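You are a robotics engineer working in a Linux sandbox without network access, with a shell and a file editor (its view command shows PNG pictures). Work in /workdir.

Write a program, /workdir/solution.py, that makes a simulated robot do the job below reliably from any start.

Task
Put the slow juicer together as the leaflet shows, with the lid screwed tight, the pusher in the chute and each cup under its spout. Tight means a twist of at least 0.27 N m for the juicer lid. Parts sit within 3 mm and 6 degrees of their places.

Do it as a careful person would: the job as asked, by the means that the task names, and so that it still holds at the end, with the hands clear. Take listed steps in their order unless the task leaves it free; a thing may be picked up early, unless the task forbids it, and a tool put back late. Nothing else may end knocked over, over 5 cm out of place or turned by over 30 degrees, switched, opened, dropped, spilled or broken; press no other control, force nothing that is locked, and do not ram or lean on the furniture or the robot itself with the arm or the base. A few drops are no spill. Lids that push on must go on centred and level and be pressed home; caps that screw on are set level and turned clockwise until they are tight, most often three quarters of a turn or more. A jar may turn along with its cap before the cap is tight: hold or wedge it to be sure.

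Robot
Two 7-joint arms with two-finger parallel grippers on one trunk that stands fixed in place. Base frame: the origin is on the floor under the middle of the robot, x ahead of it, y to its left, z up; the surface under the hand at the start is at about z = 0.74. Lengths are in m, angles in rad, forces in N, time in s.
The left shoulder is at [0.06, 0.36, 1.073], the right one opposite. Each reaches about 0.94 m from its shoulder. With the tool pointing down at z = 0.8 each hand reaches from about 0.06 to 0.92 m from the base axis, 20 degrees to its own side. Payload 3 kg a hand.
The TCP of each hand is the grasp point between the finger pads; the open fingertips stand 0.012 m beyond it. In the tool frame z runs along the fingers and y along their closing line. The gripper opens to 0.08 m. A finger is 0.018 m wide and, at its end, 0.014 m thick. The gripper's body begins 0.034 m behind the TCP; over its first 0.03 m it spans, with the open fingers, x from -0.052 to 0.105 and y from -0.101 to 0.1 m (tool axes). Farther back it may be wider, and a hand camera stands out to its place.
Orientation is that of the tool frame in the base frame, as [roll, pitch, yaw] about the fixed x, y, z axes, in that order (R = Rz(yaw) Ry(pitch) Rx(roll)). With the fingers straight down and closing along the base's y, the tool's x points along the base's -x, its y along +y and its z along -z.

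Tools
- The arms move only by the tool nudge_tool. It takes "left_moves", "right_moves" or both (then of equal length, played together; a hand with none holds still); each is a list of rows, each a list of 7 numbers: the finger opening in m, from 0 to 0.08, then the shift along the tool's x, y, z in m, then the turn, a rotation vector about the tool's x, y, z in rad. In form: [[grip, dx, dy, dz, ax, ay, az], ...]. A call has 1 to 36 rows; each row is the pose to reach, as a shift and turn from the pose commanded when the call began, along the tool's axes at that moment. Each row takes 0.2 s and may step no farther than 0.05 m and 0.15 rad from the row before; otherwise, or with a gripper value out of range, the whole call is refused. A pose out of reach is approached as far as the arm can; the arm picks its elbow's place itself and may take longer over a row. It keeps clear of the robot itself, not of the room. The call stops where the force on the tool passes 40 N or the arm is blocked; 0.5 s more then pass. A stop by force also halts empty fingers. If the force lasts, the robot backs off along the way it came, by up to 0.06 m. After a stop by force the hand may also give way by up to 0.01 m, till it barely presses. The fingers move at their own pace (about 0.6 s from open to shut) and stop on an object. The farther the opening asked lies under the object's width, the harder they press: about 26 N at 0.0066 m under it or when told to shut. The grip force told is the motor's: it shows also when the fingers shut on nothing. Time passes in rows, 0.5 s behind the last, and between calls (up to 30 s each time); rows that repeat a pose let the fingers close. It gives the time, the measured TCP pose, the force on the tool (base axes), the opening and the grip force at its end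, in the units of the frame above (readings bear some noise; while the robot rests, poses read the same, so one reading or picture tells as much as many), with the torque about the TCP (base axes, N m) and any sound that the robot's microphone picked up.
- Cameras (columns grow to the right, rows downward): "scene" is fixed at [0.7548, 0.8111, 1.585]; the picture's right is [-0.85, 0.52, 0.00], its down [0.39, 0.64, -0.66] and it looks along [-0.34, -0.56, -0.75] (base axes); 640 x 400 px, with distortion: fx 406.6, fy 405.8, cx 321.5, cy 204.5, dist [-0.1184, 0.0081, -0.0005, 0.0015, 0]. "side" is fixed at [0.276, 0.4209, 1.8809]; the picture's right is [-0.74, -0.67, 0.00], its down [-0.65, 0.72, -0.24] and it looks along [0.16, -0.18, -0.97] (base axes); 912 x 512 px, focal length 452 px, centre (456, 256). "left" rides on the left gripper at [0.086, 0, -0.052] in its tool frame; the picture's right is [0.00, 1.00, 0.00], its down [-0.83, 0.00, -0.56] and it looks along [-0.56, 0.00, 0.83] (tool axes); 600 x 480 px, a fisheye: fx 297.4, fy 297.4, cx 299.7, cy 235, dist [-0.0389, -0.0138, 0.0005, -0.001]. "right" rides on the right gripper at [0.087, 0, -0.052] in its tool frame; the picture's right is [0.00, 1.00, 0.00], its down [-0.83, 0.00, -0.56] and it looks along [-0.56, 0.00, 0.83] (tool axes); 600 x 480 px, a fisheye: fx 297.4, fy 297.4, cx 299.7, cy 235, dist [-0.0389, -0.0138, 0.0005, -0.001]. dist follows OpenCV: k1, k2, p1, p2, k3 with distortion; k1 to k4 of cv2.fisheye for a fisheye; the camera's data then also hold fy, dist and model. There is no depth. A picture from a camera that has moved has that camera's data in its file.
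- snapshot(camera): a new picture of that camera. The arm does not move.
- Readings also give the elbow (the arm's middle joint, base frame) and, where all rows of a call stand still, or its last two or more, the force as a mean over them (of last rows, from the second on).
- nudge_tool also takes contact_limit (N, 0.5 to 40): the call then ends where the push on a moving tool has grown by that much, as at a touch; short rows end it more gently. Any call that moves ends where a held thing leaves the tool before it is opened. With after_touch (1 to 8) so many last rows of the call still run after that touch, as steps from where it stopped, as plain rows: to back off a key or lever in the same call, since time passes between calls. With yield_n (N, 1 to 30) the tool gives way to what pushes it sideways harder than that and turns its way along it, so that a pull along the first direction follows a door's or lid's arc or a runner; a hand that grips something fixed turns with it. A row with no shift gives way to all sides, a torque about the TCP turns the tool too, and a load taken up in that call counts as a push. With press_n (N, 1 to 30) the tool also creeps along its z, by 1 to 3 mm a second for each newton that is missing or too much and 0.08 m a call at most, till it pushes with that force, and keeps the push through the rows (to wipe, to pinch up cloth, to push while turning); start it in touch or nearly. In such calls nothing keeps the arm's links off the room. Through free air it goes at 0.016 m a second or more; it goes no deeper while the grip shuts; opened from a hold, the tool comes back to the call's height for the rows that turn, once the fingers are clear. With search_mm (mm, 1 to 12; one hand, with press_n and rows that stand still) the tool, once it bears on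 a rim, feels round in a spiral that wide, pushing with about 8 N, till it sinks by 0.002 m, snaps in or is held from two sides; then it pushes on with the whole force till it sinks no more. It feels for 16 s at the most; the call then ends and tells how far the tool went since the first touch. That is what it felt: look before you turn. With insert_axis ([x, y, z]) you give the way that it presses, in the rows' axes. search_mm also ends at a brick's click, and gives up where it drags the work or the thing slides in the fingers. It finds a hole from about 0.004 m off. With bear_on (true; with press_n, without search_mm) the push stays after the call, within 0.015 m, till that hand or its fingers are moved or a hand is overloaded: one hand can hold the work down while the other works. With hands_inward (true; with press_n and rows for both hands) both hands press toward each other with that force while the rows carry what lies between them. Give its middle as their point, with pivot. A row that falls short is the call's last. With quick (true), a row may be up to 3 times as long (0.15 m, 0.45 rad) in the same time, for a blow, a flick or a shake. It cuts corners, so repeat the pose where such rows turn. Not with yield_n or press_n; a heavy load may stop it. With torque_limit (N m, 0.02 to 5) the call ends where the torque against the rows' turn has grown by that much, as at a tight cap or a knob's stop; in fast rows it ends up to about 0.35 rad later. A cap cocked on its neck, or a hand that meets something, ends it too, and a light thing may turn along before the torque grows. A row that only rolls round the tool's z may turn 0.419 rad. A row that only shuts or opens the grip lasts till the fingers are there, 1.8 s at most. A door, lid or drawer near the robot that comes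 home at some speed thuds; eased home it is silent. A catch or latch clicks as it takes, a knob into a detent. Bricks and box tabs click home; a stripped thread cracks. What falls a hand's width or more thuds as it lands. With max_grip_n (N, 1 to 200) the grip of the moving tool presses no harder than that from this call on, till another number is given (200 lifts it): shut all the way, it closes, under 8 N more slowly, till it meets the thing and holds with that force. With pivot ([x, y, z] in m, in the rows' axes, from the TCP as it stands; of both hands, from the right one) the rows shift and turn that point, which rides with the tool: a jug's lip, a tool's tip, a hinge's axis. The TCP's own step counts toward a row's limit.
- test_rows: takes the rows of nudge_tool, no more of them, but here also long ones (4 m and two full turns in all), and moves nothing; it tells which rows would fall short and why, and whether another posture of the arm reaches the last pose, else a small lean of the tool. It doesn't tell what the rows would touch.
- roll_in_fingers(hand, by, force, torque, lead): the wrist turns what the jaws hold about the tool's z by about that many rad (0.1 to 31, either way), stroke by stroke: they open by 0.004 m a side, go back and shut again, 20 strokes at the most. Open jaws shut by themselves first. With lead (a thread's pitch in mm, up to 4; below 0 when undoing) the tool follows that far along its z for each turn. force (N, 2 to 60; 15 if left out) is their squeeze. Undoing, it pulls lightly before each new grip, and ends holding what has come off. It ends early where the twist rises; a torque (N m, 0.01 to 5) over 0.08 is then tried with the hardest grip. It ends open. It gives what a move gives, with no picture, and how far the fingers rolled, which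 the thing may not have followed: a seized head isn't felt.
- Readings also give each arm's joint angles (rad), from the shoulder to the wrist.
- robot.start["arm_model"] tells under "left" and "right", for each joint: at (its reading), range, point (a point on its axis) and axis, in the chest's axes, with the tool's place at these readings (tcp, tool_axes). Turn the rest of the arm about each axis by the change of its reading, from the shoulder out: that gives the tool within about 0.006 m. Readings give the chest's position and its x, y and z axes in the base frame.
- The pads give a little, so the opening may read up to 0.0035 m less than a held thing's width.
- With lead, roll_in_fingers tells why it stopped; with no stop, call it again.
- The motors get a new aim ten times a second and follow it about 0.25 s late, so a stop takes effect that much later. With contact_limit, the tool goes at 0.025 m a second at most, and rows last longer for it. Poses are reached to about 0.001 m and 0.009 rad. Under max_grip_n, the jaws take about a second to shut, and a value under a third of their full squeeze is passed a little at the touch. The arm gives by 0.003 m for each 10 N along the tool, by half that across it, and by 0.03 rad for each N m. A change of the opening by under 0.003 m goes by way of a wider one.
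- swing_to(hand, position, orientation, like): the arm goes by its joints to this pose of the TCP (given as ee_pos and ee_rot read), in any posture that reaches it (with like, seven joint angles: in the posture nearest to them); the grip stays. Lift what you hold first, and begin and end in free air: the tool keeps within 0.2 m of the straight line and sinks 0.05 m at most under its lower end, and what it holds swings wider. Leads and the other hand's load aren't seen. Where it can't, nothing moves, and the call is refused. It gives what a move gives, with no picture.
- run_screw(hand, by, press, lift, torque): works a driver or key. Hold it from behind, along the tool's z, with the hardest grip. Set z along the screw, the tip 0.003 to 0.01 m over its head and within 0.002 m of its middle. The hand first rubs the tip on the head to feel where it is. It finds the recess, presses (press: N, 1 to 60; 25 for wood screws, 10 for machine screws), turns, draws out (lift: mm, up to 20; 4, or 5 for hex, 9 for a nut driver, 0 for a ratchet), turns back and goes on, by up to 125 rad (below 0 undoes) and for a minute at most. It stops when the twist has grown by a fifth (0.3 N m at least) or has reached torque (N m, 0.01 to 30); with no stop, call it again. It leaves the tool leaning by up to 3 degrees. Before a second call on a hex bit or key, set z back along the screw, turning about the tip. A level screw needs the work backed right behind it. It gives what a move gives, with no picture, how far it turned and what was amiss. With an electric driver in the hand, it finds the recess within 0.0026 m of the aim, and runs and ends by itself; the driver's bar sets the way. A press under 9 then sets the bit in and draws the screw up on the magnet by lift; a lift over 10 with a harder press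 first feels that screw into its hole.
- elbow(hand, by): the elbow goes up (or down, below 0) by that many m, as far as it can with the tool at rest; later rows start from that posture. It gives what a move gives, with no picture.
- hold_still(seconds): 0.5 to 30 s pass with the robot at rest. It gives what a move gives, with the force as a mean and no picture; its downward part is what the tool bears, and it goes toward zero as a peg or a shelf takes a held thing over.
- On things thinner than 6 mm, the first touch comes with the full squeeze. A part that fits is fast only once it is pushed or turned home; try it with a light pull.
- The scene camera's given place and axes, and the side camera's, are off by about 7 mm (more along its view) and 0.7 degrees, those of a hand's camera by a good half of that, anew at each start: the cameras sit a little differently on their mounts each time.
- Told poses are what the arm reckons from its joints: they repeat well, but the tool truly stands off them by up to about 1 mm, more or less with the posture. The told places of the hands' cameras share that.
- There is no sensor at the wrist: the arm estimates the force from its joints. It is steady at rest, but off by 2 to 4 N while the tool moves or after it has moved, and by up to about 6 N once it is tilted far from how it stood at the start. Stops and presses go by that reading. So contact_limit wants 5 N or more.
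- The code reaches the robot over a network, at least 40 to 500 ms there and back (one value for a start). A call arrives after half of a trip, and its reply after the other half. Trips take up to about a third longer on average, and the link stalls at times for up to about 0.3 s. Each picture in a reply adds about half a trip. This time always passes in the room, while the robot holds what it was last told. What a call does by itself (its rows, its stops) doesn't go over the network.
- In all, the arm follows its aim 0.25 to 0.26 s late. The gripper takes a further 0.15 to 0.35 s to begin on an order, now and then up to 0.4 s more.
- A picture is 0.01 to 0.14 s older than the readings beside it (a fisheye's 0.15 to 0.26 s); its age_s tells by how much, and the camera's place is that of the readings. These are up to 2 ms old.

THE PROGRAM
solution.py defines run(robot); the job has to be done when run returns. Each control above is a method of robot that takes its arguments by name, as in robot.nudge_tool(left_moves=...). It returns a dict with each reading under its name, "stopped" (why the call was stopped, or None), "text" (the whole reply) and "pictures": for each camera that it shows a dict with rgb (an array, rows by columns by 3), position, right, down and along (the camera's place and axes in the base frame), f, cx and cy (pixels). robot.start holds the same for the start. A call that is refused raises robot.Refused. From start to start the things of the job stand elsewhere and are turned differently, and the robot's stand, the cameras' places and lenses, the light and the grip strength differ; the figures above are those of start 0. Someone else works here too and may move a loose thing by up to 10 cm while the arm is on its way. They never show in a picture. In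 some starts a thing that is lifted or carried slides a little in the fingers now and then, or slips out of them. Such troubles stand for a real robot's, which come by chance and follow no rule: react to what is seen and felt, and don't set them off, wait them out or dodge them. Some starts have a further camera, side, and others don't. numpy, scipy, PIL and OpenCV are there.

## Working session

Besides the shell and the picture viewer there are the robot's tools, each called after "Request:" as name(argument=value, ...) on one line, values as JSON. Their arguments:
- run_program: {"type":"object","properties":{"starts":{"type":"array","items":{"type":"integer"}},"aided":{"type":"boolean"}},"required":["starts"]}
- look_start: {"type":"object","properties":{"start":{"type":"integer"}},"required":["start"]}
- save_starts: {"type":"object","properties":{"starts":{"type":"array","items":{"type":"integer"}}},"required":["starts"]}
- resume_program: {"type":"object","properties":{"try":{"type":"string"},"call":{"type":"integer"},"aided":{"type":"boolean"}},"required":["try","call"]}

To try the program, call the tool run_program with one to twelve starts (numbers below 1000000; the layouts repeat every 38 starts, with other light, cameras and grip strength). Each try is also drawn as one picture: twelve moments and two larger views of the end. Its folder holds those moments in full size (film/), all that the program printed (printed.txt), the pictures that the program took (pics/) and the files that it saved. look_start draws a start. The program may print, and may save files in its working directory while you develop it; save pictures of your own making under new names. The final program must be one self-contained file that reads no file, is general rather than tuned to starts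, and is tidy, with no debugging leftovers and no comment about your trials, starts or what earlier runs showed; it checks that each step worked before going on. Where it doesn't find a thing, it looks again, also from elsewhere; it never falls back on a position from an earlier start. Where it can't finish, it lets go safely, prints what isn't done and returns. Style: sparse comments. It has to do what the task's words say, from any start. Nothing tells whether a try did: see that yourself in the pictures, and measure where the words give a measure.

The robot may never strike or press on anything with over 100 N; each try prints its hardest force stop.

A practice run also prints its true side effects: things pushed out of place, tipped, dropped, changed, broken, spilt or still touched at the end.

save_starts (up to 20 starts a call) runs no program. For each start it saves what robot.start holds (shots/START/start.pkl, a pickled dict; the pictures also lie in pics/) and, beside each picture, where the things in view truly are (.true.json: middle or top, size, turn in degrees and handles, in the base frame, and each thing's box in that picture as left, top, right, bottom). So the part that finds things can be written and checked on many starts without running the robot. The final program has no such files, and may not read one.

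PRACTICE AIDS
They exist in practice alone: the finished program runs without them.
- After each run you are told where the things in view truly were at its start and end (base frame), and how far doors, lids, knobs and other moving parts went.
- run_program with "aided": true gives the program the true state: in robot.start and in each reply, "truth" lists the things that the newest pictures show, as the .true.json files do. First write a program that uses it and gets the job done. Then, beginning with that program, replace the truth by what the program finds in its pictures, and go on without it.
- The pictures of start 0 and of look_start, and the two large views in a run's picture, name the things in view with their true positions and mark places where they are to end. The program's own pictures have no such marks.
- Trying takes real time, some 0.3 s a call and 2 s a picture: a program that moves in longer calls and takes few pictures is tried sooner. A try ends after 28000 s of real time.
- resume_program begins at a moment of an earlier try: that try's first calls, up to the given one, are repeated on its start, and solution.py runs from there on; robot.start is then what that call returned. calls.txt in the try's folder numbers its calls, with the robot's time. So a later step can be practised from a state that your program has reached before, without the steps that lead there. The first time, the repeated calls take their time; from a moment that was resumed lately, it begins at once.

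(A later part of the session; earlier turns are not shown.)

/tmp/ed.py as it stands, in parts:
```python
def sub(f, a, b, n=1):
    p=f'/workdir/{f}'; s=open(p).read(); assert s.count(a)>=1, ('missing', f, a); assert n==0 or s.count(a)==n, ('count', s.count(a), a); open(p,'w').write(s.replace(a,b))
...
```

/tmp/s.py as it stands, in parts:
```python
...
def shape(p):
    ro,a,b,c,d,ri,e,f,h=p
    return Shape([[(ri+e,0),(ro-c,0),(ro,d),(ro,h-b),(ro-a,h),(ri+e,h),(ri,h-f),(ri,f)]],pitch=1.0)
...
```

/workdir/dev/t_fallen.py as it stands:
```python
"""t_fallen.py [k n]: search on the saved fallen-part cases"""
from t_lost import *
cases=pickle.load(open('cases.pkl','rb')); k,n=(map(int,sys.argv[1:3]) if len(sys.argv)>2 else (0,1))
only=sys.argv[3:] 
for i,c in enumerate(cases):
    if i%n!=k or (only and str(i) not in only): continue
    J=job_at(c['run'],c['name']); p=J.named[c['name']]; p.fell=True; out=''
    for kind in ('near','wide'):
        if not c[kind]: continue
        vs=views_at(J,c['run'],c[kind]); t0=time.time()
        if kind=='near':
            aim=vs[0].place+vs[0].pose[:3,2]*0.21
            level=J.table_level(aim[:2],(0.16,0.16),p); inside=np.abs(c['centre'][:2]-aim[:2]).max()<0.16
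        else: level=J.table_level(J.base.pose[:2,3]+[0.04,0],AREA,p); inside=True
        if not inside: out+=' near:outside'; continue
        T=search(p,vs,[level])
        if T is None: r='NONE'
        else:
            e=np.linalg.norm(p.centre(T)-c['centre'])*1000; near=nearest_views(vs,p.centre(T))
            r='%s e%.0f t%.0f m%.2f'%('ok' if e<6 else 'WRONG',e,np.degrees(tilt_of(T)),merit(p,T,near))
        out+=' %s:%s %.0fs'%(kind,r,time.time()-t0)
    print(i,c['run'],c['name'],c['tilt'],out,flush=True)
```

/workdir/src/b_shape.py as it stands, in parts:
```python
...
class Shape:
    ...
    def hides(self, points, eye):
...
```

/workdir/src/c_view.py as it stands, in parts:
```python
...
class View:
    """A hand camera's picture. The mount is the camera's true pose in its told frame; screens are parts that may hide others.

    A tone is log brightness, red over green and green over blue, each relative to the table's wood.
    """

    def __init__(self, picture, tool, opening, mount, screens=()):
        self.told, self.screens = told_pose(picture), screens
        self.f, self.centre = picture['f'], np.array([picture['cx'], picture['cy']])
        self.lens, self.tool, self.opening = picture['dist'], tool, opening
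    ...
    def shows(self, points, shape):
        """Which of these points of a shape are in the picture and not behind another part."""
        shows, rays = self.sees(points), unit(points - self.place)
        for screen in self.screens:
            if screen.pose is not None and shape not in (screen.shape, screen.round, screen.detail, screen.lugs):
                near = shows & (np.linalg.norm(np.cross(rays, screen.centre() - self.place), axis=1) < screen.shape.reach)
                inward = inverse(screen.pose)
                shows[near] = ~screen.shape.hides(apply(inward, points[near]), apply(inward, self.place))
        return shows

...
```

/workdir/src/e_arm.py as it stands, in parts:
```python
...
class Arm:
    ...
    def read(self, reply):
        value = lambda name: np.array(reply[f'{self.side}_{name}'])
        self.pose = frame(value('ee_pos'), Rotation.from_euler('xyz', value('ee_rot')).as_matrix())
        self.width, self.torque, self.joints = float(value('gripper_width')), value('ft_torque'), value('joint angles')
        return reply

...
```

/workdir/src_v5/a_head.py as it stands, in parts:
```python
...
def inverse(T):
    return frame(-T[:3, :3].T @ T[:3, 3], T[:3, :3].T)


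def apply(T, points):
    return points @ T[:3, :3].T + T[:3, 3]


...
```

```bash
cd /workdir && cat > /tmp/e14.py <<'EOF'
exec(open('/tmp/ed.py').read())
sub('src/c_view.py', """                inward = inverse(screen.pose)
                shows[near] = ~screen.shape.hides(apply(inward, points[near]), apply(inward, self.place))
""", """                if near.any():
                    inward = inverse(screen.pose)
                    shows[near] = ~screen.shape.hides(apply(inward, points[near]), apply(inward, self.place))
""")
sub('src/c_view.py', "The mount is the camera's true pose in its told frame; screens are parts that may hide others.", "The mount is the camera's true pose in its told frame; screens may hide other parts.")
EOF
python3 /tmp/e14.py; awk 'length>125{print FILENAME": "FNR}' src/*.py; cd dev && python3 t_cases.py > /tmp/cases.txt 2>&1; wc -l /tmp/cases.txt; export OMP_NUM_THREADS=1; (timeout 560 python3 t_fallen.py 0 2 > /tmp/f0.txt 2>&1 &) ; timeout 560 python3 t_fallen.py 1 2 > /tmp/f1.txt 2>&1; sleep 5; cat /tmp/f0.txt /tmp/f1.txt | sort -n | cut -c1-130
```

```text
62 /tmp/cases.txt
0 012_start1 auger 0  near:ok e5 t160 m0.55 6s
1 013_start18 bowl 0  near:ok e1 t0 m0.66 0s
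2 013_start18 auger 84  near:ok e3 t83 m0.47 8s wide:ok e3 t84 m0.56 28s
3 013_start4 cage 0  near:ok e2 t0 m0.78 0s
4 013_start9 bowl 0  near:ok e1 t0 m0.56 10s
5 014_start0 pulp cup 15  near:ok e1 t15 m0.73 0s
6 014_start0 pusher 82  near:outside
7 014_start10 pulp cup 0  near:ok e0 t0 m0.80 0s
8 014_start11 seal 180  near:ok e2 t0 m0.84 0s
9 014_start18 bowl 0  near:ok e1 t0 m0.67 0s
10 014_start18 bowl 0  near:ok e2 t0 m0.64 0s
11 014_start18 sieve 0  near:ok e1 t0 m0.70 0s
12 014_start18 pusher 0  near:ok e0 t0 m0.54 11s
13 015_start10 juice cup 0  near:ok e2 t0 m0.61 0s
14 015_start10 juice cup 90  near:outside
15 015_start13 juice cup 90  near:ok e2 t88 m0.63 1s
16 015_start13 pulp cup 0  near:ok e3 t0 m0.72 1s
17 015_start13 bowl 90  near:ok e2 t90 m0.45 15s
18 015_start2 juice cup 8  near:ok e1 t9 m0.78 1s
19 015_start2 pulp cup 9  near:ok e1 t9 m0.83 1s
20 015_start2 bowl 151  near:ok e4 t152 m0.52 14s
21 015_start7 juice cup 90  near:ok e3 t89 m0.67 1s
22 017_start13 juice cup 0  near:ok e1 t0 m0.67 1s
23 017_start13 bowl 90  near:ok e1 t91 m0.59 12s wide:ok e3 t89 m0.54 16s
24 017_start2 bowl 0  near:ok e2 t0 m0.72 1s
25 017_start2 seal 133  near:ok e2 t47 m0.80 0s
26 017_start2 cage 0  near:ok e2 t0 m0.78 0s
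27 017_start2 sieve 51  near:ok e2 t51 m0.66 3s wide:ok e2 t50 m0.67 12s
28 017_start7 juice cup 21  near:ok e2 t21 m0.61 0s
29 018_start0 pulp cup 0  near:ok e1 t0 m0.74 0s
30 018_start0 lid 0  near:ok e1 t0 m0.45 14s
31 018_start1 bowl 0  near:ok e2 t0 m0.61 0s
32 018_start10 pulp cup 90  near:ok e1 t90 m0.76 2s wide:ok e1 t90 m0.84 3s
33 018_start3 cage 0  near:ok e2 t0 m0.76 0s
34 019_start50 cage 0  near:ok e3 t0 m0.75 0s
35 019_start50 pusher 82  near:ok e2 t82 m0.61 2s wide:ok e2 t82 m0.60 13s
36 020_start39 cage 0  near:ok e1 t0 m0.75 0s
37 020_start39 auger 83  near:ok e1 t83 m0.49 7s
38 020_start44 cage 169  near:outside
39 020_start47 cage 0  near:ok e1 t0 m0.69 0s
41 020_start57 cage 180  near:outside wide:ok e1 t0 m0.64 1s
43 022_start65 pulp cup 0  near:ok e1 t0 m0.69 0s
45 023_start56 juice cup 0  near:ok e2 t0 m0.76 0s
47 023_start58 pulp cup 0  near:ok e1 t0 m0.80 0s
49 023_start62 bowl 0  near:ok e1 t0 m0.69 1s
51 023_start62 auger 0  near:ok e1 t0 m0.58 2s
53 023_start63 auger 0  near:ok e2 t0 m0.56 1s
55 025_start77 sieve 0  near:ok e1 t0 m0.74 0s
57 026_start89 bowl 0  near:ok e2 t0 m0.67 0s
59 026_start90 pusher 82  near:ok e2 t82 m0.56 10s
61 026_start98 sieve 0  near:ok e1 t0 m0.72 0s
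```

```bash
cd /workdir; ls; wc -l src/*; cat dev/build.py; cat /tmp/f0.txt | tail -30
```

```text
dev
final_v1.py
pics
runs
shots
solution.py
src
src_v1
src_v2
src_v3
src_v4
src_v5
start0
v
   95 src/a_head.py
   80 src/b_shape.py
  185 src/c_view.py
  315 src/d_parts.py
  215 src/e_arm.py
  295 src/f_plan.py
  441 src/g_job.py
 1626 total
"""build.py [final] | [resume RUN PART] [stop PART]"""
import sys, glob, pickle, base64, zlib
a=sys.argv[1:]
s=''.join(open(f).read() for f in sorted(glob.glob('/workdir/src/*.py')))
if 'final' not in a:
    n,state,start=0,'',''
    if 'resume' in a:
        run,part=a[a.index('resume')+1:][:2]
        n,st=pickle.load(open(f'/workdir/runs/{run}/states.pkl','rb'))[part]
        state=base64.b64encode(zlib.compress(pickle.dumps(st))).decode()
        s0=pickle.load(open(f'/workdir/shots/{int(run.split("start")[1])%38%20}/start.pkl','rb'))
        start=base64.b64encode(zlib.compress(pickle.dumps({**{k:s0[k] for k in ('arm_model','chest position','chest axes')},'pictures':{c:{k:s0['pictures'][c][k] for k in ('position','right','down','along')} for c in ('left','right')}}))).decode()
        print('resume',run,'call',n)
    stop=a[a.index('stop')+1] if 'stop' in a else ''
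    s+=f'\nKNOCK = {a[a.index("knock")+1].split(",") if "knock" in a else []!r}\n'
    s+=f'\nDROPS = {a[a.index("drop")+1].split(",") if "drop" in a else []!r}\n'
    s+=f'\nRESUME_CALL, RESUME_STATE, START, STOP_AFTER = {n}, {state!r}, {start!r}, {stop!r}\n'+open('/workdir/dev/debug.py').read()
open('/workdir/solution.py','w').write(s); compile(s,'s','exec'); print(len(s.split('\n')),'lines')
0 012_start1 auger 0  near:ok e5 t160 m0.55 6s
2 013_start18 auger 84  near:ok e3 t83 m0.47 8s wide:ok e3 t84 m0.56 28s
4 013_start9 bowl 0  near:ok e1 t0 m0.56 10s
6 014_start0 pusher 82  near:outside
8 014_start11 seal 180  near:ok e2 t0 m0.84 0s
10 014_start18 bowl 0  near:ok e2 t0 m0.64 0s
12 014_start18 pusher 0  near:ok e0 t0 m0.54 11s
14 015_start10 juice cup 90  near:outside
16 015_start13 pulp cup 0  near:ok e3 t0 m0.72 1s
18 015_start2 juice cup 8  near:ok e1 t9 m0.78 1s
20 015_start2 bowl 151  near:ok e4 t152 m0.52 14s
22 017_start13 juice cup 0  near:ok e1 t0 m0.67 1s
24 017_start2 bowl 0  near:ok e2 t0 m0.72 1s
26 017_start2 cage 0  near:ok e2 t0 m0.78 0s
28 017_start7 juice cup 21  near:ok e2 t21 m0.61 0s
30 018_start0 lid 0  near:ok e1 t0 m0.45 14s
32 018_start10 pulp cup 90  near:ok e1 t90 m0.76 2s wide:ok e1 t90 m0.84 3s
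34 019_start50 cage 0  near:ok e3 t0 m0.75 0s
36 020_start39 cage 0  near:ok e1 t0 m0.75 0s
38 020_start44 cage 169  near:outside
40 020_start51 cage 79  near:ok e2 t79 m0.56 29s wide:NONE 37s
42 020_start57 auger 83  near:outside wide:ok e1 t84 m0.56 15s
```

```bash
cd /workdir; cat src/a*.py src/b*.py src/c*.py
```

```text
"""Assembles the slow juicer: cups, bowl, seal, cage, sieve, auger, lid, pusher.

The hand cameras find each part by fitting its outline; the same fit measures how a part lies in the fingers.
"""
from collections import Counter, namedtuple
from contextlib import suppress
from itertools import product

import cv2
import numpy as np
from scipy.ndimage import gaussian_filter, grey_closing, maximum_filter1d
from scipy.sparse.csgraph import dijkstra
from scipy.spatial.transform import Rotation

MM = 0.001
TABLE = 0.74
BOARD = 0.011
UP = np.array([0.0, 0.0, 1.0])
DOWN = np.diag([-1.0, 1.0, -1.0])


# ---------------------------------------------------------------- geometry

def turn(vector):
    return cv2.Rodrigues(np.array(vector, float))[0]


def turn_of(R):
    return Rotation.from_matrix(R).as_rotvec()


def unit(v):
    return v / (np.linalg.norm(v, axis=-1, keepdims=True) + 1e-12)


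def wrap(angle, period=2 * np.pi):
    return (angle + period / 2) % period - period / 2


def frame(p=(0, 0, 0), R=np.eye(3)):
    T = np.eye(4)
    T[:3, :3], T[:3, 3] = R, p
    return T


def inverse(T):
    return frame(-T[:3, :3].T @ T[:3, 3], T[:3, :3].T)


def apply(T, points):
    return points @ T[:3, :3].T + T[:3, 3]


def spin(angle):
    return frame(R=turn([0, 0, angle]))


def shifted(T, shift):
    return frame(T[:3, 3] + shift, T[:3, :3])


def raised(T, height):
    return shifted(T, UP * height)


def along(T, distance):
    return shifted(T, T[:3, 2] * distance)


def tilt_of(T):
    return np.arccos(np.clip(T[2, 2], -1, 1))


def yaw_of(T):
    return np.arctan2(T[1, 0] - T[0, 1], T[0, 0] + T[1, 1])


def skyward(T):
    """The direction round the frame's own z in which its side faces up."""
    return np.arctan2(T[2, 1], T[2, 0])


def pointing(yaw, pitch=0.0):
    return turn([0, 0, yaw]) @ turn([0, -pitch, 0]) @ DOWN


def between(A, B, t):
    R = A[:3, :3] @ turn(t * turn_of(A[:3, :3].T @ B[:3, :3]))
    return frame(A[:3, 3] + t * (B[:3, 3] - A[:3, 3]), R)


def box_corners(box):
    return np.array(np.meshgrid(*np.reshape(box, (3, 2)))).reshape(3, -1).T


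# ---------------------------------------------------------------- shapes

class Shape:
    """Turned profiles [(r, z), ...] and boxes (x0, x1, y0, y1, z0, z1), in mm, standing on z = 0."""

    def __init__(self, profiles=(), boxes=(), rings=(), clear=False, pitch=3.0):
        self.profiles = [np.array(p, float) * MM for p in profiles]
        self.boxes = [np.reshape(b, (3, 2)) * MM for b in boxes]
        self.clear, self.pitch = clear, pitch * MM
        self.radius = max([p[:, 0].max() for p in self.profiles], default=0.0)
        self.height = max([p[:, 1].max() for p in self.profiles] + [b[2, 1] for b in self.boxes])
        self.middle = UP * self.height / 2
        self.walls, creases = [], []
        filled = np.zeros((640, 320), np.uint8)
        for p in self.profiles:
            cv2.fillPoly(filled, [np.int32(np.round(p * 2000 + [0, 160]))], 1)
            step = np.roll(p, -1, 0) - p
            normals = unit(np.c_[step[:, 1], -step[:, 0]])
            for k in np.flatnonzero(p[:, 0] > 0):
                self.walls.append((p[k], step[k], normals[k]))
                creases.append(self._circle(*p[k], normals[k - 1], normals[k]))
        for y, r, z in rings:
            creases.append(self._circle(r * MM, z * MM, [0, 1], [0, -1]) + np.r_[0, y * MM, np.zeros(10)])
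        creases += [line for box in self.boxes for line in self._box_lines(box)]
        self.creases = np.vstack(creases)
        self.reach = np.linalg.norm(self.creases[:, :3] - self.middle, axis=1).max()
        outside, inside = (cv2.distanceTransform(m, cv2.DIST_L2, 5) for m in (1 - filled, filled))
        self.field = np.minimum(outside - inside, 400) / 2000

    def _circle(self, r, z, first, second):
        a = np.linspace(0, 2 * np.pi, int(2 * np.pi * r / self.pitch) + 6, endpoint=False)[:, None]
        out = np.hstack([np.cos(a), np.sin(a), 0 * a])
        return np.hstack([out * r + UP * z, np.cross(UP, out)] + [out * n[0] + UP * n[1] for n in (first, second)])

    def _box_lines(self, box):
        for k in range(3):
            i, j = (k + 1) % 3, (k + 2) % 3
            for a, b in ((0, 0), (0, 1), (1, 0), (1, 1)):
                line = np.zeros((max(1, int(np.ptp(box[k]) / self.pitch)), 12))
                line[:, k] = box[k, 0] + np.ptp(box[k]) * (np.arange(len(line)) + 0.5) / len(line)
                line[:, [i, j, 3 + k, 6 + i, 9 + j]] = box[i, a], box[j, b], 1, 2 * a - 1, 2 * b - 1
                yield line

    def distance(self, points):
        r, z = np.hypot(points[..., 0], points[..., 1]), points[..., 2]
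        d = self.field[np.clip(z * 2000 + 160.5, 0, 639).astype(int), np.minimum(r * 2000 + 0.5, 319).astype(int)]
        for box in self.boxes:
            over = np.maximum(box[:, 0] - points, points - box[:, 1])
            d = np.minimum(d, np.linalg.norm(np.maximum(over, 0), axis=-1) + np.minimum(over.max(-1), 0))
        return d

    def outline(self, eye):
        """Points, tangents and weights of the edges that show from this place."""
        points, tangents, first, second = np.split(self.creases, 4, 1)
        facing = [((eye - points) * n).sum(1) > 0 for n in (first, second)]
        weights = np.where(facing[0] != facing[1], 1.0, 0.35 * (facing[0] | self.clear))
        for start, step, (nr, nz) in self.walls:
            count = int(np.linalg.norm(step) / self.pitch)
            cos = (nr * start[0] + nz * (start[1] - eye[2])) / (nr * np.hypot(*eye[:2]) + 1e-12)
            for side in (-1, 1) if count and abs(cos) < 0.97 else ():
                a = np.arctan2(eye[1], eye[0]) + side * np.arccos(cos)
                plane = np.array([[np.cos(a), np.sin(a), 0], UP])
                line = (start + step * (np.arange(count)[:, None] + 0.5) / count) @ plane
                points, weights = np.vstack([points, line]), np.r_[weights, np.ones(count)]
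                tangents = np.vstack([tangents, np.tile(unit(step @ plane), (count, 1))])
        points, tangents, weights = (v[weights > 0] for v in (points, tangents, weights))
        shows = ~self.hides(points, eye)
        return points[shows], tangents[shows], weights[shows]

    def hides(self, points, eye):
        hidden, left = np.zeros(len(points), bool), np.arange(0 if self.clear else len(points))
        way, gone = unit(points - eye), np.linalg.norm(points - eye, axis=1) - 0.002
        for _ in range(30):
            if len(left):
                d = self.distance(eye + way[left] * gone[left, None])
                hidden[left], gone[left] = d < -0.0007, gone[left] - np.maximum(d, 0.0012)
                left = left[~hidden[left] & (gone[left] > 0)]
        return hidden


# ---------------------------------------------------------------- pictures

def finger_boxes(opening):
    for side in (-1, 1):
        for x, y0, y1, z0, z1 in ((9, 0, 14, -5, 12), (10, 7, 20, -14, -5), (10.5, 9, 26, -34, -14)):
            y = sorted(side * (opening / 2 + v * MM) for v in (y0, y1))
            yield np.array([-x * MM, x * MM, *y, z0 * MM, z1 * MM])


def told_pose(picture):
    return frame(picture['position'], np.array([picture[k] for k in ('right', 'down', 'along')]).T)


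class View:
    """A hand camera's picture. The mount is the camera's true pose in its told frame; screens may hide other parts.

    A tone is log brightness, red over green and green over blue, each relative to the table's wood.
    """

    def __init__(self, picture, tool, opening, mount, screens=()):
        self.told, self.screens = told_pose(picture), screens
        self.f, self.centre = picture['f'], np.array([picture['cx'], picture['cy']])
        self.lens, self.tool, self.opening = picture['dist'], tool, opening
        rgb = cv2.GaussianBlur(np.float32(picture['rgb']), (0, 0), 0.7)
        level = cv2.GaussianBlur(rgb, (0, 0), 3) + 30
        mix = np.float32([[1 / 3, 1 / 3, 1 / 3], [1, 0, -1], [0.5, -1, 0.5]]).T
        self.slopes = [cv2.Scharr(rgb, -1, *d) / (32 * level) @ mix for d in ((1, 0), (0, 1))]
        self.lit = np.zeros(rgb.shape[:2], np.uint8)
        cv2.circle(self.lit, np.int32(self.centre), int(self.f * 0.98), 1, -1)
        self.noise = 0.012 + 1.2 * np.median(np.linalg.norm(self.slopes[0], axis=2)[self.lit > 0])
        gx, gy = self.slopes
        grain = ((gx + 1j * gy) ** 2).sum(-1) / ((gx ** 2 + gy ** 2).sum(-1) + 2 * self.noise ** 2)
        self.grain = gaussian_filter(grain * self.lit, 1.5)
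        tone = np.log(rgb + 12) @ np.float32([[1 / 3, 1 / 3, 1 / 3], [1, -1, 0], [0, 1, -1]]).T
        warm = tone[(self.lit > 0) & (tone[..., 1] + tone[..., 2] > 0.25)]
        self.tone = tone - np.median(warm[warm[:, 0] >= np.median(warm[:, 0])], 0) if len(warm) else tone
        self.mount(mount)

    def mount(self, mount):
        self.pose = self.told @ mount
        self.place, self.inward = self.pose[:3, 3], inverse(self.pose)
        hand = np.zeros_like(self.lit)
        for box in finger_boxes(self.opening):
            cv2.fillConvexPoly(hand, cv2.convexHull(np.int32(self.project(apply(self.tool, box_corners(box))))), 1)
        body = np.linspace([0.024, -0.104, -0.034], [0.024, 0.104, -0.034], 20)
        edge = self.project(apply(self.tool, body))
        cv2.fillPoly(hand, [np.int32(np.vstack([edge, edge[[-1, 0]] + [0, 999]]))], 1)
        free = self.lit & (1 - hand)
        self.free = cv2.erode(free, np.ones((5, 5), np.uint8), borderValue=0, borderType=cv2.BORDER_CONSTANT)

    def cover(self, shape, pose):
        hull = cv2.convexHull(np.int32(self.project(apply(pose, shape.creases[:, :3]))))
        cv2.fillConvexPoly(self.free, hull, 0)
        cv2.polylines(self.free, [hull], True, 0, 5)

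    def project(self, points):
        q = apply(self.inward, points)
        r = np.hypot(q[..., 0], q[..., 1]) + 1e-9
        a = np.arctan2(r, q[..., 2])
        k, s = self.lens, np.minimum(a * a, 1.7)
        bent = a * (1 + s * (k[0] + s * (k[1] + s * (k[2] + s * k[3]))))
        return self.centre + q[..., :2] * (self.f * bent / r)[..., None]

    def pick(self, image, uv):
        u, v = (np.clip(uv[..., k] + 0.5, 0, image.shape[1 - k] - 1).astype(int) for k in (0, 1))
        return image[v, u]

    def sees(self, points):
        return self.pick(self.free, self.project(points)) > 0

    def sample(self, image, points):
        uv = np.float32(self.project(points))
        return cv2.remap(image, uv[..., 0], uv[..., 1], cv2.INTER_LINEAR), self.pick(self.free, uv)

    def shows(self, points, shape):
        """Which of these points of a shape are in the picture and not behind another part."""
        shows, rays = self.sees(points), unit(points - self.place)
        for screen in self.screens:
            if screen.pose is not None and shape not in (screen.shape, screen.round, screen.detail, screen.lugs):
                near = shows & (np.linalg.norm(np.cross(rays, screen.centre() - self.place), axis=1) < screen.shape.reach)
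                if near.any():
                    inward = inverse(screen.pose)
                    shows[near] = ~screen.shape.hides(apply(inward, points[near]), apply(inward, self.place))
        return shows

    def edges(self, shape, pose):
        points, tangents, weights = shape.outline(apply(inverse(pose), self.place))
        keep = self.shows(apply(pose, points), shape)
        return points[keep], tangents[keep], weights[keep]

    def share_shown(self, shape, pose):
        return len(self.edges(shape, pose)[0]) / (len(shape.outline(apply(inverse(pose), self.place))[0]) + 1)

    def match(self, points, tangents, spread):
        """For each edge point: the way across it (pixels per metre), the offset of the picture's edge, its support."""
        ray = points - self.place
        across, scale = unit(np.cross(ray, tangents)), self.f / np.linalg.norm(ray, axis=1, keepdims=True)
        uv, beside, ahead = self.project(np.stack([points, points + across / scale, points + tangents * 1e-4]))
        t = unit(ahead - uv)
        n = np.c_[-t[:, 1], t[:, 0]]
        n *= ((beside - uv) * n).sum(1, keepdims=True)
        step = max(0.5, spread / 5)
        s = np.arange(-13, 14) * step
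        line = np.float32(uv[:, None] + s[:, None] * n[:, None])
        gx, gy = (cv2.remap(g, line[..., 0], line[..., 1], cv2.INTER_LINEAR) for g in self.slopes)
        tx, ty = np.float32(t.T[:, :, None, None])
        strong, stray = np.linalg.norm(gy * tx - gx * ty, axis=2), np.linalg.norm(gx * tx + gy * ty, axis=2)
        a, b, c = strong[:, :-2], strong[:, 1:-1], strong[:, 2:]
        offset = s[1:-1] + step * 0.5 * (a - c) / np.minimum(a - 2 * b + c, -1e-9)
        power = (np.maximum(b - 1.5 * stray[:, 1:-1], 0) * ((b >= a) & (b > c))) ** 2
        offset = np.where(power > 0, offset, 0)
        weight = power / (power + self.noise ** 2) * np.exp(-0.5 * (offset / spread) ** 2)
        return across * scale, (weight * offset).sum(1) / (weight.sum(1) + 1e-9), weight.max(1)


def nudged(T, step):
    return frame(T[:3, 3] + step[:3], turn(step[3:]) @ T[:3, :3])


def normal_equations(view, edges, pose, spread, pivots):
    points, tangents, weights = edges
    points = apply(pose, points)
    across, offset, support = view.match(points, tangents @ pose[:3, :3].T, spread)
    J = np.hstack([np.hstack([across, np.cross(points - pivot, across)]) for pivot in pivots])
    weighted = J * (weights * support / (support + 0.15) / (4 + spread ** 2))[:, None]
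    return weighted.T @ J, weighted.T @ offset


def fit(shape, pose, views, spreads=(5, 4, 3, 2, 1.5, 1, 1), freedom=(0.02,) * 3 + (0.3,) * 3, axes=np.eye(3)):
    """Moves the shape onto the pictures' edges; freedom says how far it may shift and turn along the axes."""
    basis = np.kron(np.eye(2), axes)
    stiffness = basis @ np.diag(np.array(freedom) ** -2.0) @ basis.T
    centred, gone = pose @ frame(shape.middle), np.zeros(6)
    for k, spread in enumerate(spreads):
        if k % 3 == 0:
            edges = [view.edges(shape, pose) for view in views]
        H, b = stiffness.copy(), -stiffness @ gone
        for view, e in zip(views, edges):
            if len(e[0]):
                dH, db = normal_equations(view, e, pose, spread, [centred[:3, 3]])
                H, b = H + dH, b + db
        step = 1.3 * np.linalg.solve(H, b)
        centred, gone = nudged(centred, step), gone + step
        pose = centred @ frame(-shape.middle)
    return pose


def support(shape, pose, views):
    """The share of the shape's edges that the pictures confirm."""
    found, total = 0.0, 8.0
    for view in views:
        points, tangents, weights = view.edges(shape, pose)
        if len(points):
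            found += weights @ view.match(apply(pose, points), tangents @ pose[:3, :3].T, 1.0)[2]
            total += weights.sum()
    return found / total


def follow(shape, expected, others, view, margin, freedom, axes=np.eye(3)):
    """Support and pose of the fit near the expected pose, or of one farther off that is better by the margin."""
    poses = [fit(shape, expected, [view], (3, 2, 1.5, 1, 1), freedom, axes)]
    poses += [fit(shape, pose, [view], (10, 8, 6, 4, 3, 2, 1.5, 1, 1), freedom, axes) for pose in [expected] + others]
    scores = np.array([support(shape, pose, [view]) for pose in poses])
    best = scores.argmax() if scores.max() > scores[0] + margin else 0
    return scores[best], poses[best]


def calibrate(shape, pose, views, spreads=(8, 8, 7, 6, 5, 4, 4, 3, 3, 2, 2, 1.5, 1.5, 1, 1, 1, 0.8, 0.8)):
    """Finds the camera's mount and the pose of a standing shape together."""
    stiffness = np.diag(np.array([0.02, 0.02, 0.0004, 0.001, 0.001, 0.1] + [0.005] * 3 + [0.008] * 3) ** -2.0)
    mount, gone = np.eye(4), np.zeros(12)
    for spread in spreads:
        H, b = stiffness.copy(), -stiffness @ gone
        for view in views:
            view.mount(mount)
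            dH, db = normal_equations(view, view.edges(shape, pose), pose, spread, [pose[:3, 3], view.place])
            basis = np.kron(np.diag([1, 1, 0, 0]), np.eye(3)) - np.kron(np.diag([0, 0, 1, 1]), view.told[:3, :3])
            H, b = H + basis.T @ dH @ basis, b + basis.T @ db
        step = 1.3 * np.linalg.solve(H, b)
        pose, mount, gone = nudged(pose, step[:6]), nudged(mount, step[6:]), gone + step
    for view in views:
        view.mount(mount)
    return pose, mount
```

```bash
cd /workdir; cat src/d*.py
```

```text
# ---------------------------------------------------------------- parts

class Part:
    """Lengths in mm. The paint (tone, spread) shows at the spot (r, z), the flank's after a fall.

    Rims (r, z) guide the search. The seat is (mate, y and z in the base's frame, z at which the part meets the others).
    A grip is (radius of the pinched wall or 0, TCP height, width, opening). A fallen part, tilted as when lying, also
    has holds and handles (x, z, roll of the closing line, width). Set down at one of its slants, a part falls upright.
    """

    def __init__(self, name, profiles, paint, spot, seat=('', 0, 0, 0), grip=(), rims=(), lugs=(), order=0, holds=(),
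                 handles=(), slants=(), inner_rings=(), flank=None, lying=1.56, drop=0, sink=0, turns=False, **drawing):
        self.name, self.paint, self.flank, self.order, self.turns = name, paint, flank or paint, order, turns
        self.handles, self.slants, self.lying = handles, slants, lying
        self.round, self.shape = Shape(profiles, **drawing), Shape(profiles, lugs, **drawing)
        self.detail = Shape(profiles, rings=inner_rings, **drawing) if inner_rings else self.shape
        self.lugs = Shape(boxes=lugs, clear=True) if lugs else None
        around = np.arange(8) * np.pi / 4
        self.spots = np.c_[spot[0] * np.cos(around), spot[0] * np.sin(around), np.full(8, spot[1])] * MM
        self.rims, self.grip, self.holds = (np.array(lengths) * MM for lengths in (rims, grip, holds))
        self.mate, self.rise, self.drop, self.sink = seat[0], (seat[3] - seat[2]) * MM, drop * MM, sink * MM
        self.seat = frame([0, seat[1] * MM, seat[2] * MM], turn([0, 0, -np.pi / 2]))
        self.is_cup = seat[1] != 0
        self.lead = np.array([0, 0.035 * np.sign(seat[1]), 0.018]) if self.is_cup else UP * (self.rise + 0.03)
        self.pose, self.fell, self.misses = None, False, 0

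    def centre(self, pose=None):
        return apply(self.pose if pose is None else pose, self.shape.middle)

    def leniency(self):
        """Grows as one search after another misses the part."""
        return min(3, max(0, self.misses - 1))

    def grips(self, lean, yaws, lies):
        """Extra cost, tool pose in the part's frame, opening and width of each grip at this lean from its axis."""
        even_depth = UP * (0.012 * (max(np.cos(lean), 0) - 1) + 0.009 * abs(np.sin(lean)))
        for R in (pointing(yaw, lean) for yaw in yaws):
            offers = [(0, even_depth, self.grip)] if abs(lean) < (1.1 if self.grip[0] else 2.0) else []
            offers += [(2, -0.005 * R[:, 2], hold) for hold in self.holds if lies and (abs(lean) > 2 or not hold[0])]
            for cost, shift, (wall, height, width, opening) in offers:
                for side in (-1, 1) if wall else (0,):
                    yield cost, frame(UP * height + shift + R[:, 1] * wall * side, R), opening, width
        for x, z, roll, width in self.handles if lies else ():
            for yaw in (0, np.pi):
                grip, opening = frame([x * MM, 0, z * MM], turn([roll, 0, 0]) @ pointing(yaw, lean)), (width + 20) * MM
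                if self.round.distance(apply(grip, finger_points(opening))).min() > 0.003:
                    yield 2, grip, opening, width * MM


CLEAR = [(-0.3, -0.13, -0.2), (0.4, 0.12, 0.14)]
GREY = [(-0.5, -0.15, -0.25), (0.7, 0.12, 0.14)]
DARK = [(-1.5, -0.13, -0.22), (0.5, 0.14, 0.16)]
STEEL = [(0.0, -0.18, -0.29), (0.45, 0.1, 0.12)]
BLACK = [(-1.3, -0.14, -0.25), (0.4, 0.1, 0.12)]
SLATE = [(-0.9, -0.15, -0.26), (0.3, 0.1, 0.12)]
ORANGE = [(-0.35, 0.38, 0.47), (0.4, 0.14, 0.18)]
AMBER = [(-0.63, 0.27, 0.32), (0.35, 0.13, 0.2)]
RED = [(-0.52, 0.48, -0.27), (0.6, 0.2, 0.13)]
SURE = 0.42
Level = namedtuple('Level', 'grid taken')
Offer = namedtuple('Offer', 'score pose views level')
BOARD_SHAPE = Shape(boxes=[(-150, 150, -130, 130, 0, 11)], pitch=8)
FLOOR_SHAPE = Shape(boxes=[(-600, -252, -900, 900, -10, 200)], pitch=200)
LEAFLET_SHAPE = Shape(boxes=[(0, 330, -215, 215, -120, 3)], pitch=50)


def make_base():
    body = [(0, 6), (60, 6), (54.9, 105.4), (54.9, 113.6), (50.9, 113.6), (50.9, 105.4), (6.4, 105.4), (6.4, 134.4),
            (4.3, 137), (0, 137)]
    base = Part('base', [body], RED, (30, 90))
    base.round = base.shape = Shape([body], [(-63.5, 63.5, -127.6, 127.6, 0, 6)], [(93, 28.8, 7), (-93, 28.8, 7)])
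    return base


def make_parts():
    """The loose parts, in the leaflet's order."""
    cup = [(0, 0), (27, 0), (27.9, 78)]
    cup_holds = [(0, 40, 55, 76), (0, 13, 55, 76)]
    posts = [(42, 44.5, -4.7, 4.7, 8, 52), (-44.5, -42, -4.7, 4.7, 8, 52)]
    hoops = [[(41.7, z0), (45.8, z0), (45.8, z1), (41.7, z1)] for z0, z1 in ((0, 8), (52, 62))]
    return [
        Part('juice cup', [cup + [(0, 78)]], CLEAR, (10, 60), ('base', 93, 8, 10), (0, 70, 55, 80),
             rims=[(27, 0), (27, 78)], holds=cup_holds, inner_rings=[(0, 24.7, 78), (0, 24, 4)], clear=True),
        Part('pulp cup', [cup + [(24.7, 78), (24, 4), (0, 4)]], DARK, (8, 70), ('base', -93, 8, 10), (0, 70, 55, 80),
             rims=[(26.5, 78)], holds=cup_holds, flank=STEEL),
        Part('bowl', [[(0, 0), (49.7, 0), (49.7, 52), (0, 52)]], CLEAR, (28, 15), ('base', 0, 105.4, 137),
             (48.5, 48, 3, 30), rims=[(49, 1), (49, 52)], order=1, slants=(0.45, 0.85), rings=[(0, 7.6, 3.4)], clear=True,
             lugs=[(49, 83.8, -14.1, 14.1, 1, 15.8), (-83.8, -49, -9.9, 9.9, 0, 14.7)],
             handles=[(69, 8, 0, 28), (-69, 8, 0, 20), (69, 8, np.pi / 2, 15), (-69, 8, np.pi / 2, 15)]),
        Part('seal', [[(8.5, 0), (15, 0), (16, 1), (16, 9), (15, 10), (8.5, 10), (7.5, 9), (7.5, 1)]], ORANGE, (11.5, 9),
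             ('base', 0, 109.4, 137), (0, 14, 31, 50), slants=(0.45, 0.85), drop=5, pitch=1.5),
        Part('cage', hoops, GREY, (44, 61), ('bowl', 0, 109.4, 158), (43.8, 64, 4, 30), rims=[(44, 6), (44, 61)],
             lugs=posts + [p[2:4] + p[:2] + p[4:] for p in posts], order=4, holds=[(43.8, 3, 4, 30)], slants=(0.45,)),
        Part('sieve', [[(0, 0), (28.8, 0), (40.2, 61.7), (40.3, 76), (36.8, 76), (25, 3), (0, 3)]], DARK, (15, 68),
             ('cage', 0, 109.4, 172), (38.6, 77, 3.5, 30), rims=[(38.5, 76)], holds=[(0, 10, 62, 80)],
             flank=STEEL, lying=1.42),
        Part('auger', [[(0, 0), (21.1, 0), (27.8, 56.4), (23.9, 62.6), (8.8, 63.6), (8.8, 84), (0, 84)]], AMBER, (10, 35),
             ('base', 0, 119.4, 186), (0, 79, 17.5, 44), holds=[(0, 42, 53, 72), (0, 13, 46, 68)],
             lying=1.45, turns=True, pitch=2),
        Part('lid', [[(0, 0), (54.8, 0), (51.1, 43), (22.6, 61), (22.6, 106), (0, 106)]], CLEAR, (35, 35),
             ('bowl', 0, 151.4, 172), (0, 94, 45, 80), rims=[(54, 2), (51, 43), (22, 106)], rings=[(0, 19.2, 57.4)],
             holds=[(0, 82, 45, 72), (52.8, 5, 4, 30)], slants=(0.45,), lying=2.0, sink=4.4, turns=True, clear=True),
        Part('pusher', [[(0, 0), (17.3, 0), (18.2, 42.2), (23.8, 42.2), (23.8, 45.8), (11.1, 47.3), (11.3, 68), (0, 68)]],
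             BLACK, (8, 30), ('lid', 0, 211.2, 254), (0, 63, 23, 50), holds=[(0, 26, 36, 54), (0, 10, 35, 54)],
             flank=SLATE, lying=1.43, pitch=2),
    ]


def likeness(tones, paint):
    return np.exp(-0.5 * (((tones - paint[0]) / paint[1]) ** 2).sum(-1))


def table_grid(centre, half, step=0.0025):
    x, y = (np.arange(c - h, c + h, step) for c, h in zip(centre, half))
    return np.stack(np.meshgrid(x, y, [TABLE], indexing='ij'), -1)[:, :, 0]


def mean_over(views, grid, measure):
    """Averages a map over the views that see each place; near views count more."""
    total, count = 0.0, 0.2
    for view in views:
        tones, seen = view.sample(view.tone, grid)
        weight = seen * np.minimum(0.16 / ((grid - view.place) ** 2).sum(-1), 1.5) ** 1.5
        total, count = total + weight * measure(tones), count + weight
    return total / count


def rim_map(views, grid, radius):
    """How well a level circle of this radius, centred on each place of the grid, lies on edges."""
    def directions(tones):
        gx, gy = (cv2.Sobel(tones * np.float32([1, 2, 2]), -1, *d) / 8 for d in ((1, 0), (0, 1)))
        return ((gx + 1j * gy) ** 2).sum(-1) / ((gx ** 2 + gy ** 2).sum(-1) + 0.03 ** 2)

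    field, step = mean_over(views, grid, directions), grid[0, 1, 1] - grid[0, 0, 1]
    span = np.arange(-int(radius / step) - 3, int(radius / step) + 4) * step
    place = span + 1j * span[:, None]
    kernel = np.exp(-0.5 * ((abs(place) - radius) / 0.0025) ** 2 + 2j * np.angle(place))
    kernel /= abs(kernel).sum()
    return sum(cv2.filter2D(f(field), -1, f(kernel), borderType=cv2.BORDER_CONSTANT) for f in (np.real, np.imag))


def covered(places, things, height):
    """Which places of the table these things take up at that height."""
    taken = np.zeros(places.shape[:-1], bool)
    for shape, pose in ((thing.shape, thing.pose) for thing in things):
        taken |= shape.distance(apply(inverse(pose), places * [1, 1, 0] + UP * (TABLE + height))) < 0.012
        taken |= np.linalg.norm((places - apply(pose, shape.middle))[..., :2], axis=-1) < shape.radius
    return taken


def likely_places(part, views, grid, taken, fallen=False):
    free = ~covered(grid, taken, 0.03 if fallen else 0.01)
    if len(part.rims) and not fallen:
        heat = np.max([sum(rim_map(views, grid + UP * (z + lift), r) for r, z in part.rims) for lift in (0, BOARD)], 0)
    else:
        height = min(part.shape.radius, part.shape.height) if fallen else part.spots[0, 2]
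        paint = part.flank if fallen else part.paint
        heat = mean_over(views, grid + UP * (height + 0.003), lambda tones: likeness(tones, paint)) * free
        size = part.shape.radius / 0.005
        heat = cv2.GaussianBlur(heat, (0, 0), size) - 0.7 * cv2.GaussianBlur(heat, (0, 0), 2.5 * size)
    heat, places = heat * free, []
    while len(places) < 5 + 2 * fallen + part.leniency() and heat.max() > max([0.02] + [0.3 * h for h, _ in places]):
        place = grid[np.unravel_index(heat.argmax(), heat.shape)]
        places.append((heat.max(), place))
        heat[np.linalg.norm(grid - place, axis=-1) < 0.04 + 0.01 * fallen] = 0
    return [place for _, place in places]


def nearest_views(views, point, count=4):
    return sorted((v for v in views if v.sees(point)), key=lambda v: np.linalg.norm(v.place - point))[:count]


def merit(part, pose, views):
    """How well edges and colour confirm the pose."""
    points = apply(pose, part.spots)
    tones = np.vstack([v.pick(v.tone, v.project(points[v.shows(points, part.shape)])) for v in views] + [[9.0] * 3])
    paint = np.maximum(likeness(tones, part.paint), likeness(tones, part.flank) * (tilt_of(pose) > 0.5)).mean()
    shown = max([view.share_shown(part.round, pose) for view in views], default=0.0)
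    trust = min(1.0, 0.4 + 2 * paint + 0.15 * part.leniency()) * min(1.0, shown / 0.45) * (1 + 0.05 * part.leniency())
    return support(part.round, pose, views) * trust


def attitudes(part, place, tilt, count):
    for a in np.arange(count) * 2 * np.pi / count:
        pose = frame(place, turn([tilt * np.cos(a), tilt * np.sin(a), 0])) @ frame(-part.shape.middle)
        yield raised(pose, place[2] + 0.002 - apply(pose, part.round.creases[:, :3])[:, 2].min())


def slid(part, poses, views):
    """The best few of these poses, each shifted to where its edges run along those of the pictures."""
    shifts, found = np.array(list(product(*[np.arange(-12, 13) * 0.003] * 2, (0, BOARD - 0.004)))), []
    for pose in poses:
        scores = np.zeros(len(shifts))
        for view in views:
            points, tangents, weights = view.edges(part.shape, pose)
            some = slice(None, None, 1 + len(points) // 70)
            points, ahead = apply(pose, points[some]), apply(pose, points[some] + 1e-4 * tangents[some])
            heading = np.angle((view.project(ahead) - view.project(points)) @ [1, 1j])
            grain = view.pick(view.grain, view.project(points + shifts[:, None]))
            scores -= (grain * np.exp(-2j * heading)).real @ weights[some] / (weights[some].sum() + 3)
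        found.append((scores.max(), shifted(pose, shifts[scores.argmax()])))
    return [pose for _, pose in sorted(found, key=lambda offer: -offer[0])[:5]]


def best_fit(part, starts, views):
    poses = [fit(part.round, pose, views, (7, 6, 5, 4, 3, 2)) for pose in starts]
    pose = fit(part.round, max(poses, key=lambda pose: merit(part, pose, views)), views, (3, 2, 1.5, 1, 1))
    return merit(part, pose, views), pose


def shaken(part, score, pose, views):
    """Tries poses round a doubtful fit for a better one."""
    for step in np.random.default_rng(0).normal(size=(24, 6)) * np.repeat([0.004, 0.2], 3):
        start = nudged(pose @ frame(part.shape.middle), step) @ frame(-part.shape.middle)
        trial = fit(part.round, start, views, (6, 5, 4, 3, 2, 1))
        score, pose = max((score, pose), (merit(part, trial, views), trial), key=lambda offer: offer[0])
    return score, pose


def settled(part, pose, views):
    """Refines a pose; a part that leans less than a board's edge would make it lean is stood flat."""
    pose = fit(part.shape, pose, views, (3, 2, 1.5, 1, 1))
    foot = TABLE + BOARD * (pose[2, 3] > TABLE + BOARD / 2)
    if tilt_of(pose) > 0.3 * BOARD / part.shape.radius or abs(pose[2, 3] - foot) > 0.004:
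        return pose
    pose = frame([*part.centre(pose)[:2], foot], turn([0, 0, yaw_of(pose)]))
    return fit(part.shape, pose, views, (2, 1.5, 1, 1), (0.01, 0.01, 0.0003, 1e-4, 1e-4, 0.1))


def with_yaw(part, pose, views):
    turned = [pose @ spin(a) for a in np.arange(0, 2 * np.pi / part.order, 0.04)] if part.order else [pose]
    return max(turned, key=lambda pose: support(part.lugs, pose, views)) if part.order else pose


def which_way_up(part, pose, views):
    """The pose, or the same end over end where the finer edges confirm that better."""
    flipped = pose @ frame(2 * part.shape.middle, turn([np.pi, 0, 0]))
    poses = [settled(part, with_yaw(part, either, views), views) for either in (pose, flipped)]
    bias = 1.0 if part.name == 'seal' else 0.01
    return max(poses, key=lambda pose: support(part.detail, pose, views) + bias * pose[2, 2])


def guesses(part, views, grid, taken):
    """Sets of poses to start from: standing, leaning on a board's edge, fallen."""
    for place in likely_places(part, views, grid, taken):
        yield [*attitudes(part, place, 0.0, 1)]
        yield [*attitudes(part, place, np.arcsin(min(0.55, 0.009 / part.shape.radius)), 6)]
    for place in likely_places(part, views, grid, taken, fallen=True):
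        for tilt, count in ((0.0, 1), (part.lying, 24), (np.pi, 1)) + ((0.7, 16),) * part.fell:
            yield slid(part, attitudes(part, place, tilt, count), nearest_views(views, place + UP * 0.03))


def plausible(part, pose, level):
    foot = apply(pose, part.shape.creases[:, :3])[:, 2].min() - level.grid[0, 0, 2]
    return -0.012 < foot < 0.035 and not covered(part.centre(pose), level.taken, 0.03)


def offers(part, views, levels):
    """Fits of the part, the likely ones first; after a fall the best of them are then shaken."""
    made = []
    for level in levels:
        for starts in guesses(part, views, *level):
            near = nearest_views(views, part.centre(starts[0]))
            made.append(Offer(*best_fit(part, starts, near), near, level))
            yield made[-1]
    for offer in sorted(made, key=lambda offer: -offer.score)[:10] if part.fell else ():
        yield Offer(*shaken(part, offer.score, offer.pose, offer.views), offer.views, offer.level)


def search(part, views, levels):
    """The part's pose on one of these levels (a grid and the things that stand on it), or None."""
    best = Offer(SURE, None, [], None)
    for offer in offers(part, views, levels):
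        if offer.score > best.score and plausible(part, offer.pose, offer.level):
            best = offer
        if best.score > 0.6:
            break
    return None if best.pose is None else settled(part, with_yaw(part, best.pose, best.views), best.views)


def find_sheet(views, centre, inside, outside, shade):
    """Places a large flat thing near the centre: the shade is high at the inside points and low at the outside ones."""
    points, shades = np.vstack([inside, outside]), [np.float32(shade(view.tone)) for view in views]
    best = frame(centre)
    for reach, steps, twist in ((0.12, 13, 0.4), (0.02, 9, 0.06)):
        shifts = np.linspace(-reach, reach, steps)
        poses = [nudged(best, np.array([x, y, 0, 0, 0, a])) for x in shifts for y in shifts for a in shifts * twist / reach]
        spots = np.array([apply(pose, points) for pose in poses])
        values, seen = np.array([view.sample(image, spots) for view, image in zip(views, shades)]).swapaxes(0, 1)
        means = (values * seen).sum(0) / (seen.sum(0) + 0.1)
        scores = means[:, :len(inside)].mean(1) - means[:, len(inside):].mean(1)
        best = poses[scores.argmax()]
    return best if scores.max() > 0.25 else None


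def border(x, y):
    t = np.linspace(-1, 1, 9)[:, None]
    return np.vstack([t * [x, 0, 0] + [0, s * y, 0] for s in (-1, 1)] + [t * [0, y, 0] + [s * x, 0, 0] for s in (-1, 1)])


def find_board(views, centre):
    inside, outside = (np.vstack([border(0.15 + d, 0.13 + d) for d in ds]) for ds in ((-0.006, -0.02), (0.006, 0.02)))
    pose = find_sheet(views, centre, inside + UP * BOARD, outside, lambda tone: np.clip(-2 * tone[..., 0], 0, 1))
    return None if pose is None else fit(BOARD_SHAPE, pose, views, freedom=(0.01, 0.01, 1e-4, 1e-4, 1e-4, 0.05))


def find_leaflet(views, centre):
    slope = frame(R=turn([0, -0.94, 0]))
    inside, outside = (apply(slope, np.vstack([border(0.1 + d, 0.21 + d)[:27] for d in ds]) + [0.1, 0, 0])
                       for ds in ((-0.006, -0.02), (0.008, 0.02)))
    outside[:, 2] = np.maximum(outside[:, 2], 0)
    pose = find_sheet(views, centre, inside, outside, lambda tone: np.clip(-3 * (tone[..., 1] + tone[..., 2]), 0, 1))
    return None if pose is None else pose @ slope
```

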